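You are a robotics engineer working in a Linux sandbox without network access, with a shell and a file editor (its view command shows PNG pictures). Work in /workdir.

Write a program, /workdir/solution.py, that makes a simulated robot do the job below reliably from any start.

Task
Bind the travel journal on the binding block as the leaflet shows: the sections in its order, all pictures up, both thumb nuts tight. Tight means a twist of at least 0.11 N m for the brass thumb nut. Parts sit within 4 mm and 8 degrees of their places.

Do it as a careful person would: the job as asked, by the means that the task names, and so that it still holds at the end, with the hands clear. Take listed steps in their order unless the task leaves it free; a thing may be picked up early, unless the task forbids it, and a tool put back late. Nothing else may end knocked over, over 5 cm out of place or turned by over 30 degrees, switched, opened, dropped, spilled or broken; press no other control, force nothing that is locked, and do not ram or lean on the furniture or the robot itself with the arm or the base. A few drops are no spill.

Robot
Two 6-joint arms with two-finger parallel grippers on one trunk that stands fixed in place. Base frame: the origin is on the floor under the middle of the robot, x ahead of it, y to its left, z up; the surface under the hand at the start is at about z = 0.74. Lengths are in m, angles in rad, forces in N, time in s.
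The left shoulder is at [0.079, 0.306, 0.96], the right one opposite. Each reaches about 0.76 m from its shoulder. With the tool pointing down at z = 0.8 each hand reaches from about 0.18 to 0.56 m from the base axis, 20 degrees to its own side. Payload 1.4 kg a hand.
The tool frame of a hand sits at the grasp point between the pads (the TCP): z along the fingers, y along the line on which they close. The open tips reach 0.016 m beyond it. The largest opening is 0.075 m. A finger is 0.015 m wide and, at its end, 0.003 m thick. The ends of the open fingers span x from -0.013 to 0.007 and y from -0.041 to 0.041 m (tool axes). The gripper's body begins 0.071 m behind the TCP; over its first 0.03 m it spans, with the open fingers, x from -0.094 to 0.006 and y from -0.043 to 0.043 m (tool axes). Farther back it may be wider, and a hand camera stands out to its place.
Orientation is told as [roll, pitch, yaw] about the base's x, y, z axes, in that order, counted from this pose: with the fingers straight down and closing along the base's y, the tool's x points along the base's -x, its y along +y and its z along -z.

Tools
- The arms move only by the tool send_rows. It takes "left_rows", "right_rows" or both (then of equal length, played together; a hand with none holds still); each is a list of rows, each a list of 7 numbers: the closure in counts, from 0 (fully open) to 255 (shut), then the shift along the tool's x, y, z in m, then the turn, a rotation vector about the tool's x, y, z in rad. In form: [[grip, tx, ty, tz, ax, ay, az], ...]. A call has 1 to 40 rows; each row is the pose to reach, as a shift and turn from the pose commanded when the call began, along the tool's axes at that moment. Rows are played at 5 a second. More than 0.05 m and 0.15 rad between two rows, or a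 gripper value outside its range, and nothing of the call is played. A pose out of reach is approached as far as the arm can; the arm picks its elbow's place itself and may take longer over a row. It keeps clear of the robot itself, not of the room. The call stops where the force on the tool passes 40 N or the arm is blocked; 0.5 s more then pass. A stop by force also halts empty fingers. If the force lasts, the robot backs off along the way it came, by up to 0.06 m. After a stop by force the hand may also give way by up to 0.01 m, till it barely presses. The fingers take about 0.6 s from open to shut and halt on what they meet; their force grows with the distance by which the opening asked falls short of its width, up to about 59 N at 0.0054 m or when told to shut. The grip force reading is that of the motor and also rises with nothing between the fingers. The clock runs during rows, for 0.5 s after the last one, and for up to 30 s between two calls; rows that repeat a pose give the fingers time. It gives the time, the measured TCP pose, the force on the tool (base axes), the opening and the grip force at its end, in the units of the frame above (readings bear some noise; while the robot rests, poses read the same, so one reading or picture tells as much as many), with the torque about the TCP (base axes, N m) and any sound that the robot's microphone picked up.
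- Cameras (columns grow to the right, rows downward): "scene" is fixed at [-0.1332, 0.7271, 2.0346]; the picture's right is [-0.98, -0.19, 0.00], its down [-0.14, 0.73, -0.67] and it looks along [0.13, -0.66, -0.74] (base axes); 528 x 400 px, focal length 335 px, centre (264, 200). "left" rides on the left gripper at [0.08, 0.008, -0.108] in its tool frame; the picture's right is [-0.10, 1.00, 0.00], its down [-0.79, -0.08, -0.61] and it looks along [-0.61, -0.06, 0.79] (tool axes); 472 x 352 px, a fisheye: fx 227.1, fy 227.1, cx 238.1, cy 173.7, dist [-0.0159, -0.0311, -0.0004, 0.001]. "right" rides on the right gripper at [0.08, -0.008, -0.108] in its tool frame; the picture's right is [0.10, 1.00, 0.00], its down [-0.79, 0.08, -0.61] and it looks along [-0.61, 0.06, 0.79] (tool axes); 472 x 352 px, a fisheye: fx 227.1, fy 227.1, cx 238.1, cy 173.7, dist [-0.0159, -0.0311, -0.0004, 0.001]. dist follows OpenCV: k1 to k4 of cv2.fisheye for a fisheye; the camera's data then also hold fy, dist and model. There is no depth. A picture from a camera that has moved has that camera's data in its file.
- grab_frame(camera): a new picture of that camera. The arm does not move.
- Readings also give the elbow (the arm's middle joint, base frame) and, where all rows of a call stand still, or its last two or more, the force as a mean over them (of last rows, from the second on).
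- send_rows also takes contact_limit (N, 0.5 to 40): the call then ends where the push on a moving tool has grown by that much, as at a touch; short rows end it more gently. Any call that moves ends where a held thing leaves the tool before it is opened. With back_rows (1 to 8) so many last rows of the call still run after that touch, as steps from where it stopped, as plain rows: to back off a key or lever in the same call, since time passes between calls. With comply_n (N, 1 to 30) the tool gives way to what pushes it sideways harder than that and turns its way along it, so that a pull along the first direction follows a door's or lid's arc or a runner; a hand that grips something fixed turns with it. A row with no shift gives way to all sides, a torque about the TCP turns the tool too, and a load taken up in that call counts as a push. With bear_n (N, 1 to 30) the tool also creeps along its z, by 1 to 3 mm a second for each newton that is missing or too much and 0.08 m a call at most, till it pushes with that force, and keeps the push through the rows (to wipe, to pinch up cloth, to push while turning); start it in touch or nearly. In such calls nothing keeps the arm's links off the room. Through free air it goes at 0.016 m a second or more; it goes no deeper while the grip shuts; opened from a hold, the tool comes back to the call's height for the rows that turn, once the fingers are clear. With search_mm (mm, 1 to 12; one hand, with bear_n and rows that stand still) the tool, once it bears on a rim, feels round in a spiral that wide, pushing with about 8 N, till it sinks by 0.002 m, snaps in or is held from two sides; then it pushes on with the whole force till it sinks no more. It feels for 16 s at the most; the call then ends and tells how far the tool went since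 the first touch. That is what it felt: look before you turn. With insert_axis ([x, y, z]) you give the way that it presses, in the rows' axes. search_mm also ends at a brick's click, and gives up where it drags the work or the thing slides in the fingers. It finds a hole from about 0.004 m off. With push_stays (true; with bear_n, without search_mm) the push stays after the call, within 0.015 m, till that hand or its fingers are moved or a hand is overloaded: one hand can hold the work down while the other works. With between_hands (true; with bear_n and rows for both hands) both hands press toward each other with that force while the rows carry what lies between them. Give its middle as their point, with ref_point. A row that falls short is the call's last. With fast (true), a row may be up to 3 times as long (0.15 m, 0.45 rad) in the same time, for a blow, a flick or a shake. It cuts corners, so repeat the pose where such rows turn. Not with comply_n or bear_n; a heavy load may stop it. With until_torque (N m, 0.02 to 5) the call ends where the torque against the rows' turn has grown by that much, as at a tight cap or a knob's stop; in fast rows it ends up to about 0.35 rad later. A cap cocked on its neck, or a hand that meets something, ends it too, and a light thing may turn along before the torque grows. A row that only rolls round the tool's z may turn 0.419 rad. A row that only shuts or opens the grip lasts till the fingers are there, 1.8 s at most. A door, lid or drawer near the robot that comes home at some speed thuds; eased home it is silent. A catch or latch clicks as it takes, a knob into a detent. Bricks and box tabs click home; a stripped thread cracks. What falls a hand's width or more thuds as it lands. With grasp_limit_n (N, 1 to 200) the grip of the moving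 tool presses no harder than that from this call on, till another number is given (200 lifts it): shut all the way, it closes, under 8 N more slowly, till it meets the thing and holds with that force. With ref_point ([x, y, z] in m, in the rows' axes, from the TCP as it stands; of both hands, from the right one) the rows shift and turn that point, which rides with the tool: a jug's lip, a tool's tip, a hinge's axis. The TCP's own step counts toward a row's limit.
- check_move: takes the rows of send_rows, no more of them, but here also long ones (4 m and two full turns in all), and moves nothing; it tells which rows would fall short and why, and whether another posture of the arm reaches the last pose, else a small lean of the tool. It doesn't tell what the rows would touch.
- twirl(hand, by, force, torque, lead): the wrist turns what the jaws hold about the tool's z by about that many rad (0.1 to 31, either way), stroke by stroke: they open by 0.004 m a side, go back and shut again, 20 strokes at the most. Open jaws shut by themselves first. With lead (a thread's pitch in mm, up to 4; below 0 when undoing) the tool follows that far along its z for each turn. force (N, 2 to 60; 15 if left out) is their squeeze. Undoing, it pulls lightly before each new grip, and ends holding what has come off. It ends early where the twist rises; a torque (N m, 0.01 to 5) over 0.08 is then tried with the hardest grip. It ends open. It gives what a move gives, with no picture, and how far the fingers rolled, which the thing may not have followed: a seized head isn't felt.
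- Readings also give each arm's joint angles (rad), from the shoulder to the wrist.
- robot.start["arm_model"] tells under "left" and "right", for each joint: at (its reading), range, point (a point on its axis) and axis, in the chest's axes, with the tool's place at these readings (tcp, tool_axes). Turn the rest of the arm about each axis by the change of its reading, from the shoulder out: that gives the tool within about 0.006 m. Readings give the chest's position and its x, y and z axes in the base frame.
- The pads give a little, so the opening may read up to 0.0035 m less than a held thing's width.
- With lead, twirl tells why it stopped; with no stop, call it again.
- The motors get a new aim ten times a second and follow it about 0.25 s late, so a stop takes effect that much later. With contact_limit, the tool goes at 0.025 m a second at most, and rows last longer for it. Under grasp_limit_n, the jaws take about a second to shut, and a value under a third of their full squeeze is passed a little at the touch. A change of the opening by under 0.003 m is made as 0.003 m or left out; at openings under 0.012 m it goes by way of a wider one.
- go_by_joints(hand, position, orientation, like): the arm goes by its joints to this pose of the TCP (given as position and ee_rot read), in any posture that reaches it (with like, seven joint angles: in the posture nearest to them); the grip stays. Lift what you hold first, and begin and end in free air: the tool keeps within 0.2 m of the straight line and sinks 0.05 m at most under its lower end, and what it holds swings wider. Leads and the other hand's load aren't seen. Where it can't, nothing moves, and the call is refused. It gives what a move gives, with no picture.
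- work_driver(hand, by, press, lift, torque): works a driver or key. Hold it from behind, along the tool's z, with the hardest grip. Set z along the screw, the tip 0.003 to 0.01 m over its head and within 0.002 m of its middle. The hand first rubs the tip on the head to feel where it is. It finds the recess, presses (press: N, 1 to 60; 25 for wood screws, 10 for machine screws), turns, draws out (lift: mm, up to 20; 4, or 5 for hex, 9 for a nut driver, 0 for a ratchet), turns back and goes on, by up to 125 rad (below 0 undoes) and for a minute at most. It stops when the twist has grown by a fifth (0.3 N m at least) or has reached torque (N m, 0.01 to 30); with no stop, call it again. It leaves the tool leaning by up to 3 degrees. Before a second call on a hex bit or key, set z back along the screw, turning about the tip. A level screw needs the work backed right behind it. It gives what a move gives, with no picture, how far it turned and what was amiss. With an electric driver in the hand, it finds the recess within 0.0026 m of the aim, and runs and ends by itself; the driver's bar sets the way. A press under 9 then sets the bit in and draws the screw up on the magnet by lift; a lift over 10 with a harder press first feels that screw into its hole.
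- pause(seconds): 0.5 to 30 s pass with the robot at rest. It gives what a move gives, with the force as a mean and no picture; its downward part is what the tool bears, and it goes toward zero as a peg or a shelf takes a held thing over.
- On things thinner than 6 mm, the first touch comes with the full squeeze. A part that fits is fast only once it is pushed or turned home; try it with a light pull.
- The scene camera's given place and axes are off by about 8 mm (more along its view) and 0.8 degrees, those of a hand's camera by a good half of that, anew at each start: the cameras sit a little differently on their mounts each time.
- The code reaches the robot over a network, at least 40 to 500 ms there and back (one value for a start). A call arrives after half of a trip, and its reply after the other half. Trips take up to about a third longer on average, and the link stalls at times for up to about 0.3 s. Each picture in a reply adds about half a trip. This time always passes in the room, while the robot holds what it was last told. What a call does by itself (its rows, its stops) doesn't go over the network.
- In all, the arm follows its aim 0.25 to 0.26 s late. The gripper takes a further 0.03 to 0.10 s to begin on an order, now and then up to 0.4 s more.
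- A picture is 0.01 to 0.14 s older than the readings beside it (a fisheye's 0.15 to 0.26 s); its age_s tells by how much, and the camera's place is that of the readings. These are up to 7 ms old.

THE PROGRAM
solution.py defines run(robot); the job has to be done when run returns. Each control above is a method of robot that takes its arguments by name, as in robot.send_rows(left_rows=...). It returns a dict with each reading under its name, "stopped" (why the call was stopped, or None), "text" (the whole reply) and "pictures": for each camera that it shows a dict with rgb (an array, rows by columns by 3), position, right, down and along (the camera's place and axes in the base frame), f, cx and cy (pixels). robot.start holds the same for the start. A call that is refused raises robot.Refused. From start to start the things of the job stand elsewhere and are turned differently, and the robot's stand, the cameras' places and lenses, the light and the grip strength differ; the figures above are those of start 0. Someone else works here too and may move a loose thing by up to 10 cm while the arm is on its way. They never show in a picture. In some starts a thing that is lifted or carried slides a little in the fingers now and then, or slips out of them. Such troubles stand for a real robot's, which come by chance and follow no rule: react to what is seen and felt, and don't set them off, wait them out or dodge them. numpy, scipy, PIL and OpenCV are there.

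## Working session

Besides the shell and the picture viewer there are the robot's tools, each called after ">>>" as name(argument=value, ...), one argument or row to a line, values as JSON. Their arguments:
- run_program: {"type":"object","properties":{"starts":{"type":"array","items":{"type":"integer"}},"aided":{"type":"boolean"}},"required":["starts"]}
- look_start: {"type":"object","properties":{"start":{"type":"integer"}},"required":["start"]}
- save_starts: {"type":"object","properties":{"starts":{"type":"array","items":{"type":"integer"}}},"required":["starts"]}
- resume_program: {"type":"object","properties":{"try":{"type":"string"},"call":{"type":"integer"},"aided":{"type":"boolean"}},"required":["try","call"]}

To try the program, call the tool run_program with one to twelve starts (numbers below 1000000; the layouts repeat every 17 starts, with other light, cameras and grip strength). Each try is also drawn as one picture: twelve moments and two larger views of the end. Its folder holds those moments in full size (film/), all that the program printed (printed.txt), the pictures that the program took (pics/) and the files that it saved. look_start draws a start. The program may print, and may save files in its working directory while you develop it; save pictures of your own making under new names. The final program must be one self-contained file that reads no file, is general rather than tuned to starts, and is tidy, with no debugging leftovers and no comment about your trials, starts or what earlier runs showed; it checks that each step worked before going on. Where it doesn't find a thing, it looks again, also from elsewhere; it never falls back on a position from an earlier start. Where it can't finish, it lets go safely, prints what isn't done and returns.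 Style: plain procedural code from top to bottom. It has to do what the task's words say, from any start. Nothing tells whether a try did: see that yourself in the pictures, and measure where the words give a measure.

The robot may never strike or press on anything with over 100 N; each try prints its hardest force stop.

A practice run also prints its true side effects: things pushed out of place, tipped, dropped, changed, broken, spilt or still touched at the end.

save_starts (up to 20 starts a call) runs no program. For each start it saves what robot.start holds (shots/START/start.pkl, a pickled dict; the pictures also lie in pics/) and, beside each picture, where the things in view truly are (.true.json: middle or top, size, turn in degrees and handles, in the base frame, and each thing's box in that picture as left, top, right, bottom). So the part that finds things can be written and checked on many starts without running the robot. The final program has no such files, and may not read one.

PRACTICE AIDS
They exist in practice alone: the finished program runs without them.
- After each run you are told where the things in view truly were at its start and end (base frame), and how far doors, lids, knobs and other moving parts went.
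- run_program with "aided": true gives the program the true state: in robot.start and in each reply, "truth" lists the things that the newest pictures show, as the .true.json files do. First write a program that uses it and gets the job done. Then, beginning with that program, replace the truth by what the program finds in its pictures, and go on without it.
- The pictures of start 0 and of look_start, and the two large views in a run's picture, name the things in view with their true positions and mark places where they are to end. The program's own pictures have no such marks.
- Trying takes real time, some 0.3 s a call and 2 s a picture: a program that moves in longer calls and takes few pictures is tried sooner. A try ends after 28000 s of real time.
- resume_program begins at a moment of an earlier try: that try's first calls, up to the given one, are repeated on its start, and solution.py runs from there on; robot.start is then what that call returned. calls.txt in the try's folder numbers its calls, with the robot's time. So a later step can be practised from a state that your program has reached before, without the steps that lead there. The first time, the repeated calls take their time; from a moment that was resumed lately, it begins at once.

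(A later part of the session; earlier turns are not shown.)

```bash
cd /workdir; ls; wc -l src/*.py dv.py
```

```text
__pycache__
ba.py
camtrue.pkl
cols.pkl
crop.py
dev.py
dv.py
fingercal.py
fingercal2.py
fingerdata.pkl
kin.py
mont.py
obs.pkl
old
pics
r009.pkl
rect.pkl
runs
shots
sight.pkl
solution.py
src
start0
t1.py
tips.py
truth.py
v
vis.py
  143 src/10_geometry.py
  297 src/20_camera.py
  245 src/30_arms.py
  220 src/40_models.py
   93 src/45_travel.py
   83 src/50_survey.py
   86 src/55_grasps.py
   82 src/60_handling.py
  144 dv.py
 1393 total
```

```bash
cd /workdir; cat src/10_geometry.py src/20_camera.py
```

```text
"""Bind the travel journal: post bar, back cover, sections, front cover, washers, thumb nuts."""
from types import SimpleNamespace as Record

import cv2
import numpy as np
from scipy.spatial.transform import Rotation

# ---------------------------------------------------------------- poses and arm kinematics

HANDS = ("left", "right")
SIDE = {"left": 1.0, "right": -1.0}
TOOL_DOWN = np.diag([-1.0, 1.0, -1.0])
UP = np.array([0.0, 0.0, 1.0])

# Both arms' joint angles are kept in the right arm's sense.
JOINT_LOW = np.array([-1.2, -1.4, 0.55, -1.49, 0.2, -2.02])
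JOINT_HIGH = np.array([1.2, 2.0, 2.9, 1.49, 2.94, 2.02])
SHOULDER_X, SHOULDER_Y, SHOULDER_Z, SHOULDER_OUT = 0.06, 0.3, 0.96, 0.02
UPPER_ARM, FOREARM, FOREARM_RISE, WRIST_DROP = 0.264, 0.245, 0.06, 0.074
WRIST_TO_TCP = np.array([0.044, 0.0, 0.1662])


def unit(v):
    v = np.asarray(v, float)
    return v / (np.linalg.norm(v, axis=-1, keepdims=True) + 1e-12)


def wrap(angle):
    return (angle + np.pi) % (2 * np.pi) - np.pi


def turn(w):
    """Rotation matrix of a rotation vector."""
    return cv2.Rodrigues(np.array(w, float))[0]


def turn_of(R):
    """Rotation vector of a rotation matrix."""
    return Rotation.from_matrix(R).as_rotvec()


def pose(p=(0, 0, 0), R=None):
    T = np.eye(4)
    T[:3, 3] = p
    if R is not None:
        T[:3, :3] = R
    return T


def flat_pose(x, y, z, yaw):
    return pose((x, y, z), turn((0, 0, yaw)))


def yaw_of(T):
    return np.arctan2(T[1, 0], T[0, 0])


def inverse(T):
    return pose(-T[:3, :3].T @ T[:3, 3], T[:3, :3].T)


def apply(T, points):
    """Points moved by a pose, or by each of many poses."""
    points = np.asarray(points, float)
    shift = T[..., :3, 3] if points.ndim == 1 or T.ndim == 2 else T[..., None, :3, 3]
    return points @ np.swapaxes(T[..., :3, :3], -1, -2) + shift


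def shifted(T, d):
    """The pose moved by d in the base frame."""
    T = T.copy()
    T[..., :3, 3] += d
    return T


def nudged(T, d):
    """The pose moved by d[:3] and turned by d[3:] about its own origin, in the outer frame's axes."""
    return pose(T[:3, 3] + d[:3], turn(d[3:]) @ T[:3, :3])


def difference(A, B):
    """The six numbers by which nudged() takes B to A."""
    return np.r_[A[:3, 3] - B[:3, 3], turn_of(A[:3, :3] @ B[:3, :3].T)]


def between(A, B, share):
    return nudged(A, share * difference(B, A))


def distance(A, B):
    """Level distance between two poses."""
    return np.linalg.norm(A[:2, 3] - B[:2, 3])


def chain(hand, q):
    """Tool pose, and each joint's axis and a point on it."""
    R = turn((0, 0, q[0]))
    base = np.array([SHOULDER_X, SIDE[hand] * SHOULDER_Y, SHOULDER_Z])
    across = R[:, 1]
    shoulder = base + R[:, 0] * SHOULDER_OUT
    R = R @ turn((0, q[1], 0))
    elbow = shoulder + R[:, 2] * UPPER_ARM
    R = R @ turn((0, q[2] - np.pi / 2, 0))
    wrist = elbow + R @ (FOREARM, 0, FOREARM_RISE)
    R = R @ turn((0, q[3] - np.pi / 2, 0))
    centre = wrist - R[:, 2] * WRIST_DROP
    swing = -R[:, 0]
    R = R @ turn((np.pi / 2 - q[4], 0, 0)) @ turn((0, 0, -q[5])) @ TOOL_DOWN
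    axes = np.array([UP, across, across, across, swing, R[:, 2]])
    points = np.array([base, shoulder, elbow, wrist, centre, centre])
    return pose(centre + R @ WRIST_TO_TCP, R), axes, points


def forward(hand, q):
    return chain(hand, q)[0]


def jacobian(hand, q):
    T, axes, points = chain(hand, q)
    return np.vstack([np.cross(axes, T[:3, 3] - points).T, axes.T])


def joints_for(hand, T):
    """Elbow-up joint angles for tool poses; an elbow angle below zero means too far."""
    centre = apply(T, -WRIST_TO_TCP) - (SHOULDER_X, SIDE[hand] * SHOULDER_Y, SHOULDER_Z)
    q1 = np.arctan2(centre[..., 1], centre[..., 0])
    c, s, R = np.cos(q1)[..., None], np.sin(q1)[..., None], T[..., :3, :3] @ TOOL_DOWN
    ahead, aside = c * R[..., 0, :] + s * R[..., 1, :], c * R[..., 1, :] - s * R[..., 0, :]
    pitch = np.arctan2(ahead[..., 2], R[..., 2, 2])
    out = np.hypot(centre[..., 0], centre[..., 1]) - SHOULDER_OUT + WRIST_DROP * np.sin(pitch)
    up = centre[..., 2] + WRIST_DROP * np.cos(pitch)
    fore = np.hypot(FOREARM, FOREARM_RISE)
    cosine = (out ** 2 + up ** 2 - UPPER_ARM ** 2 - fore ** 2) / (2 * UPPER_ARM * fore)
    bend = np.arccos(np.clip(cosine, -1, 1))
    q2 = np.arctan2(out, up) - np.arctan2(fore * np.sin(bend), UPPER_ARM + fore * np.cos(bend))
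    q3 = bend + np.arctan2(FOREARM_RISE, FOREARM) - 10 * np.maximum(cosine - 1, 0)
    return np.stack([q1, q2, q3, wrap(pitch - q2 - q3 + np.pi), np.arccos(np.clip(-aside[..., 2], -1, 1)),
                     -np.arctan2(aside[..., 0], aside[..., 1])], -1)


def read_pose(reply, hand):
    angles = Rotation.from_euler("xyz", reply[hand + "_ee_rot"])
    return pose(reply[hand + "_position"], angles.as_matrix() @ TOOL_DOWN)


# ---------------------------------------------------------------- hand cameras

GREY = 110.0


def make_lens(picture):
    return Record(f=picture["f"], centre=np.array([picture["cx"], picture["cy"]]),
                  k=np.asarray(picture["dist"], float), size=picture["rgb"].shape[1::-1])


def distortion(lens, angle):
    a2 = angle * angle
    return 1 + a2 * (lens.k[0] + a2 * (lens.k[1] + a2 * (lens.k[2] + a2 * lens.k[3])))


def pixels_of(lens, points):
    """Pixels of points given in the camera's frame."""
    r = np.hypot(points[..., 0], points[..., 1]) + 1e-12
    angle = np.minimum(np.arctan2(r, points[..., 2]), 1.45)
    return points[..., :2] * (lens.f * angle * distortion(lens, angle) / r)[..., None] + lens.centre


def rays_of(lens, pixels):
    """Unit rays, in the camera's frame, through pixels."""
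    x = (np.asarray(pixels, float) - lens.centre) / lens.f
    r = np.linalg.norm(x, axis=-1) + 1e-12
    angle = r.copy()
    for _ in range(10):
        angle = np.minimum(r / distortion(lens, angle), 1.45)
    return np.concatenate([x * (np.sin(angle) / r)[..., None], np.cos(angle)[..., None]], -1)


def project(view, points):
    return pixels_of(view.lens, (np.asarray(points, float) - view.T[:3, 3]) @ view.T[:3, :3])


def on_plane(view, pixels, z):
    """Where the rays through pixels meet the level plane at height z."""
    rays = rays_of(view.lens, pixels) @ view.T[:3, :3].T
    return view.T[:3, 3] + rays * ((z - view.T[2, 3]) / np.minimum(rays[..., 2], -1e-3))[..., None]


def sample(image, pixels):
    """Interpolated image values; the result has the pixels' shape."""
    flat = np.asarray(pixels, np.float32).reshape(-1, 2)
    count = len(flat)
    padded = np.zeros((-(-max(count, 1) // 1024) * 1024, 2), np.float32)
    padded[:count] = flat
    values = cv2.remap(image, padded.reshape(-1, 1024, 2), None, cv2.INTER_LINEAR)
    return values.reshape((-1,) + image.shape[2:])[:count].reshape(np.shape(pixels)[:-1] + image.shape[2:])


# One finger's outline as its camera sees it, in tool axes from the pad's face: back, tip, inner edge.
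FINGER_OUTLINE = 1e-3 * np.array([(6.3, 17.6, -37.9), (5.75, 7.4, -12.4), (5.4, 2.55, 15.9), (4.55, 0.3, 16.0),
                                  (-5.8, 0.3, 16.65), (-17.9, 0.1, 2.0), (-51.3, 2.3, -35.2)])
FINGER_ROOT = 1e-3 * np.array([(-70, 3, -58), (6, 0, -66), (6, 27, -64), (6, 24, -50)])
TIP_DEPTH = 0.016
GRIPPER_FRONT = 1e-3 * np.array([(6, y, -60) for y in np.linspace(-64, 64, 9)])


def clear_mask(lens, mount, opening):
    """Pixels that show the room: inside the lens's circle and not hidden by the gripper."""
    width, height = lens.size
    columns, rows = np.meshgrid(np.arange(width), np.arange(height))
    inside = np.hypot(columns - lens.centre[0], rows - lens.centre[1]) < 0.98 * width / 2
    inside &= (rows > 1) & (columns > 1) & (columns < width - 2)
    hidden = np.zeros((height, width), np.uint8)
    to_camera = inverse(mount)
    for sign in (1, -1):
        corners = (np.vstack([FINGER_OUTLINE, FINGER_ROOT]) + (0, opening / 2, 0)) * (1, sign, 1)
        ring = np.vstack([np.linspace(a, b, 5) for a, b in zip(corners, np.roll(corners, -1, 0))])
        cv2.fillPoly(hidden, [np.round(pixels_of(lens, apply(to_camera, ring))).astype(np.int32)], 1)
    front = pixels_of(lens, apply(to_camera, GRIPPER_FRONT))
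    body = np.vstack([front, (front[-1, 0], height), (front[0, 0], height)])
    cv2.fillPoly(hidden, [np.round(body).astype(np.int32)], 1)
    hidden = cv2.dilate(hidden, cv2.getStructuringElement(cv2.MORPH_ELLIPSE, (5, 5)))
    return (inside & (hidden == 0)).astype(np.float32)


def without(view, corners):
    """The view with what lies behind a convex body masked out."""
    corners = np.asarray(corners, float)
    between = np.vstack([corners * t + corners[:, None].reshape(-1, 1, 3) * (1 - t) for t in (0, 0.25, 0.5)])
    pixels = np.round(project(view, between.reshape(-1, 3))).astype(np.int32)
    hidden = np.zeros(view.clear.shape, np.uint8)
    cv2.fillConvexPoly(hidden, cv2.convexHull(pixels), 1)
    masked = Record(**vars(view))
    masked.clear = view.clear * (cv2.dilate(hidden, np.ones((5, 5), np.uint8)) == 0)
    return masked


# ---------------------------------------------------------------- fitting outlines to edges

def line_edge(a, b, outward, like, spacing=0.004, sigma=0.35):
    """Sample points of a straight edge; like() rates the colour expected on its inner side."""
    a, b = np.array(a, float), np.array(b, float)
    count = max(2, int(round(np.linalg.norm(b - a) / spacing)))
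    points = a + ((np.arange(count) + 0.5) / count)[:, None] * (b - a)
    return Record(points=points, tangents=np.tile(unit(b - a), (count, 1)),
                  outward=np.tile(unit(outward), (count, 1)), like=like, sigma=sigma)


def arc_edge(centre, radius, angles, sense, like, sigma=0.35):
    """Sample points of a circle about z; sense is 1 for a disc's rim and -1 for a hole's."""
    radial = np.stack([np.cos(angles), np.sin(angles), np.zeros(len(angles))], 1)
    return Record(points=np.array(centre, float) + radius * radial, tangents=np.cross(UP, radial),
                  outward=sense * radial, like=like, sigma=sigma)


def find_edges(view, T, edges, reach):
    """Searches across each modelled edge point for the picture's edge."""
    sizes = [len(e.points) for e in edges]
    local = np.vstack([e.points for e in edges])
    points = apply(T, local)
    at = project(view, points)
    along = unit(project(view, points + 1e-4 * np.vstack([e.tangents for e in edges]) @ T[:3, :3].T) - at)
    out = project(view, points + 1e-4 * np.vstack([e.outward for e in edges]) @ T[:3, :3].T) - at
    normal = along[:, ::-1] * (-1, 1)
    normal = normal * np.where((normal * out).sum(1) < 0, -1, 1)[:, None]
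    steps = np.arange(-np.ceil(reach) - 2.5, np.ceil(reach) + 2.6, 0.5)
    grid = at[:, None] + steps[None, :, None] * normal[:, None]
    profile = sum(sample(view.image, grid + k * along[:, None]) for k in (-0.8, 0, 0.8)) / 3
    strength = np.linalg.norm(profile[:, 4:] - profile[:, :-4], axis=2)[:, 2:-2]
    likeness = np.vstack([e.like(p) for e, p in zip(edges, np.split(profile, np.cumsum(sizes)[:-1]))])
    clear = sample(view.clear, grid) > 0.99
    offsets = steps[5:-5]
    before, peak, after = strength[:, :-2], strength[:, 1:-1], strength[:, 2:]
    inner, outer = likeness[:, 1:-9], likeness[:, 9:-1]
    score = np.sqrt(peak) * inner * (1.15 - np.minimum(outer / (inner + 1e-3), 1))
    score *= (peak >= before) & (peak > after) & (peak > 0.07) & clear[:, 3:-7] & clear[:, 7:-3]
    score *= (inner > 0.15) * np.exp(-0.5 * (offsets / (0.8 * reach)) ** 2)
    rows, best = np.arange(len(at)), score.argmax(1)
    a, b, c = before[rows, best], peak[rows, best], after[rows, best]
    shift = offsets[best] + 0.25 * (a - c) / np.minimum(a - 2 * b + c, -1e-6)
    middle = len(steps) // 2
    visible = clear[:, middle - 3:middle + 4].all(1)
    found = visible & (score[rows, best] > 0)
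    sigma = np.repeat([e.sigma for e in edges], sizes) * np.hypot(1, 0.2 / np.maximum(b, 1e-3))
    return Record(local=local[found], pixels=(at + shift[:, None] * normal)[found], normal=normal[found],
                  sigma=sigma[found], visible=int(visible.sum()), total=len(at),
                  edge=np.repeat(np.arange(len(edges)), sizes)[found])


def edge_errors(view, T, found):
    """Pixel errors of the found edge points, and how they change as the pose is nudged."""
    points = apply(T, found.local)
    at = project(view, points)
    slope = np.stack([((project(view, points + 1e-5 * e) - at) * found.normal).sum(1) / 1e-5 for e in np.eye(3)], 1)
    return ((found.pixels - at) * found.normal).sum(1), np.hstack([slope, np.cross(points - T[:3, 3], slope)])


def fit_outline(view, T, outline, spread, reaches=(6, 4, 2.5, 2)):
    """Moves a pose till the outline lies on the picture's edges.

    outline(eye) gives the edges for a camera at eye in the thing's frame; spread holds how far
    the pose may be off (six standard deviations, or their covariance).
    """
    spread = np.asarray(spread, float)
    prior = np.zeros((7, 7))
    prior[:6, :6] = np.diag(spread ** -2.0) if spread.ndim == 1 else np.linalg.inv(spread)
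    prior[6, 6] = 0.1 ** -2
    guess, swell = T, 0.0
    for reach in reaches:
        found = find_edges(view, T, outline(apply(inverse(T), view.T[:3, 3])), reach)
        if len(found.local) < 6:
            return Record(T=guess, support=0.0, seen=found.visible / found.total, count=0, info=np.zeros((6, 6)))
        for scale in (reach, 0.5 * reach, max(0.25 * reach, 0.6)):
            errors, slopes = edge_errors(view, T, found)
            errors, slopes = errors - swell, np.c_[slopes, np.ones(len(errors))]
            weights = 1 / ((1 + (errors / scale) ** 2) ** 2 * (found.sigma ** 2 + (0.2 * scale) ** 2))
            info = slopes.T @ (slopes * weights[:, None])
            step = np.linalg.solve(info + prior, slopes.T @ (weights * errors) - prior @ np.r_[difference(T, guess), swell])
            T, swell = nudged(T, step[:6]), swell + step[6]
    good = np.abs(edge_errors(view, T, found)[0] - swell) < 0.9
    info = info[:6, :6] - np.outer(info[:6, 6], info[6, :6]) / (info[6, 6] + prior[6, 6])
    return Record(T=T, support=good.sum() / max(found.visible, 1), seen=found.visible / found.total,
                  count=int(good.sum()), info=info, found=found, good=good)


def like_paint(colour, dimmest=0.6, brightest=1.55, spread=0.09, sheens=(0,)):
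    """Rates colours by their nearness to a paint under dimmer or brighter light, which may burn it out."""
    gains = np.geomspace(dimmest, brightest, 2 + int(np.log(brightest / dimmest) / 0.12))
    shades = np.vstack([np.hypot(gains[:, None] * colour, sheen) for sheen in sheens])
    shades = (np.minimum(shades, 255) / GREY).astype(np.float32)
    sizes = (shades ** 2).sum(1)
    scales = (spread * np.sqrt(sizes) + 0.04) ** -2

    def rate(values):
        misses = ((values ** 2).sum(-1)[..., None] - 2 * values @ shades.T + sizes) * scales
        return np.exp(-0.5 * misses.min(-1))
    return rate


def highest(level):
    """Rates the parts of each profile by a level, from its lowest to its highest."""
    low, high = level.min(-1, keepdims=True), level.max(-1, keepdims=True)
    return 0.05 + 0.95 * (level - low) / (high - low + 1e-3)


def like_any(values):
    return np.ones(values.shape[:-1], np.float32)


def like_darker(values):
    return highest(-values.sum(-1))


def like_brighter(values):
    return highest(values.sum(-1))


def brassiness(values):
    return values @ np.float32([0.8, 0.4, -1.2]) / (values.sum(-1) + 0.3) ** 0.75


def like_brass(values):
    return highest(brassiness(values))


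def finger_edges(opening):
    edges = []
    for sign in (1, -1):
        corners = (FINGER_OUTLINE + (0, opening / 2, 0)) * (1, sign, 1)
        outward = [(0, sign, 0), (0, sign, 0), (0, 0, 1), (0, -sign, 0), (0, -sign, 0), (0, -sign, 0)]
        for a, b, out in zip(corners[:-1], corners[1:], outward):
            trim = 0.08 if np.linalg.norm(b - a) > 0.004 else 0.1
            edges.append(line_edge(a + trim * (b - a), b - trim * (b - a), out, like_darker, 0.003))
    return edges


def find_mount(view, nominal, opening):
    """The camera's true place on its hand, from the fingers in a picture with a light background."""
    own = Record(image=view.image, lens=view.lens, T=np.eye(4), clear=np.ones(view.image.shape[:2], np.float32))
    edges = finger_edges(opening)
    lever = np.eye(6)
    lever[:3, 3:] = np.cross(np.eye(3), inverse(nominal)[:3, 3]).T
    spread = lever @ np.diag([0.0035] * 3 + [0.005] * 3) ** 2 @ lever.T
    fit = fit_outline(own, inverse(nominal), lambda eye: edges, spread, (18, 12, 8, 5, 3, 2, 2))
    return inverse(fit.T), fit.support


# ---------------------------------------------------------------- searching a picture for a flat pattern

WORK_AREA = np.array([[0.12, -0.66], [0.86, 0.66]])


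def patch(u0, u1, v0, v1, step=0.008):
    """Points spread over a rectangle."""
    u, v = np.meshgrid(*[np.linspace(a, b, 1 + int(round((b - a) / step))) for a, b in ((u0, u1), (v0, v1))])
    return np.stack([u.ravel(), v.ravel(), 0 * u.ravel()], 1)


def border(u0, u1, v0, v1, step=0.012):
    return np.vstack([patch(u0, u1, v0, v0, step), patch(u0, u1, v1, v1, step),
                      patch(u0, u0, v0, v1, step), patch(u1, u1, v0, v1, step)])


def from_above(view, z, cell, area=WORK_AREA, farthest=0.5):
    """The picture laid out on the level plane at height z."""
    low = np.maximum(area[0], view.T[:2, 3] - farthest)
    high = np.maximum(np.minimum(area[1], view.T[:2, 3] + farthest), low + 4 * cell)
    x, y = np.meshgrid(np.arange(low[0], high[0], cell), np.arange(low[1], high[1], cell), indexing="ij")
    points = np.stack([x, y, np.full(x.shape, z)], -1)
    pixels = project(view, points)
    clear = (sample(view.clear, pixels) > 0.99) & (np.linalg.norm(points - view.T[:3, 3], axis=-1) < farthest)
    return Record(image=sample(view.image, pixels), clear=clear.astype(np.float32), points=points, cell=cell)


def match_pattern(plan, marks, yaws, count=2, stride=2):
    """The best flat poses of a pattern in a plan. Each mark is a colour rating, its points and its weight."""
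    maps = [rate(plan.image) * plan.clear for rate, _, _ in marks]
    size = np.linalg.norm(marks[0][1], axis=1).max()
    box = 2 * int(size / plan.cell) + 1
    filled = cv2.boxFilter(maps[0], -1, (box, box), normalize=False, borderType=cv2.BORDER_CONSTANT) * plan.cell ** 2
    spots = np.argwhere(filled[::stride, ::stride] > 0.25 * len(marks[0][1]) * 0.008 ** 2) * stride
    if not len(spots):
        return []
    pad = int(max(np.linalg.norm(points, axis=1).max() for _, points, _ in marks) / plan.cell) + 2
    width = plan.clear.shape[1] + 2 * pad
    clear, maps = np.pad(plan.clear, pad).ravel(), [np.pad(m, pad).ravel() for m in maps]
    origins = (spots + pad) @ (width, 1)
    scores = np.zeros((len(spots), len(yaws)))
    for k, yaw in enumerate(yaws):
        for values, (_, points, weight) in zip(maps, marks):
            at = origins[:, None] + np.round((points @ turn((0, 0, yaw)).T)[:, :2] / plan.cell).astype(int) @ (width, 1)
            seen = clear[at].mean(1)
            scores[:, k] += weight * values[at].mean(1) / np.maximum(seen, 0.65 if weight > 0 else 0.3)
    found = []
    for _ in range(count):
        spot, k = np.unravel_index(scores.argmax(), scores.shape)
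        if scores[spot, k] > 0.3:
            found.append(flat_pose(*plan.points[tuple(spots[spot])], yaws[k]))
        near = np.linalg.norm(spots - spots[spot], axis=1) * plan.cell < 0.6 * size
        scores[np.ix_(near, np.abs(wrap(yaws - yaws[k])) < 0.7)] = 0
    return found
```

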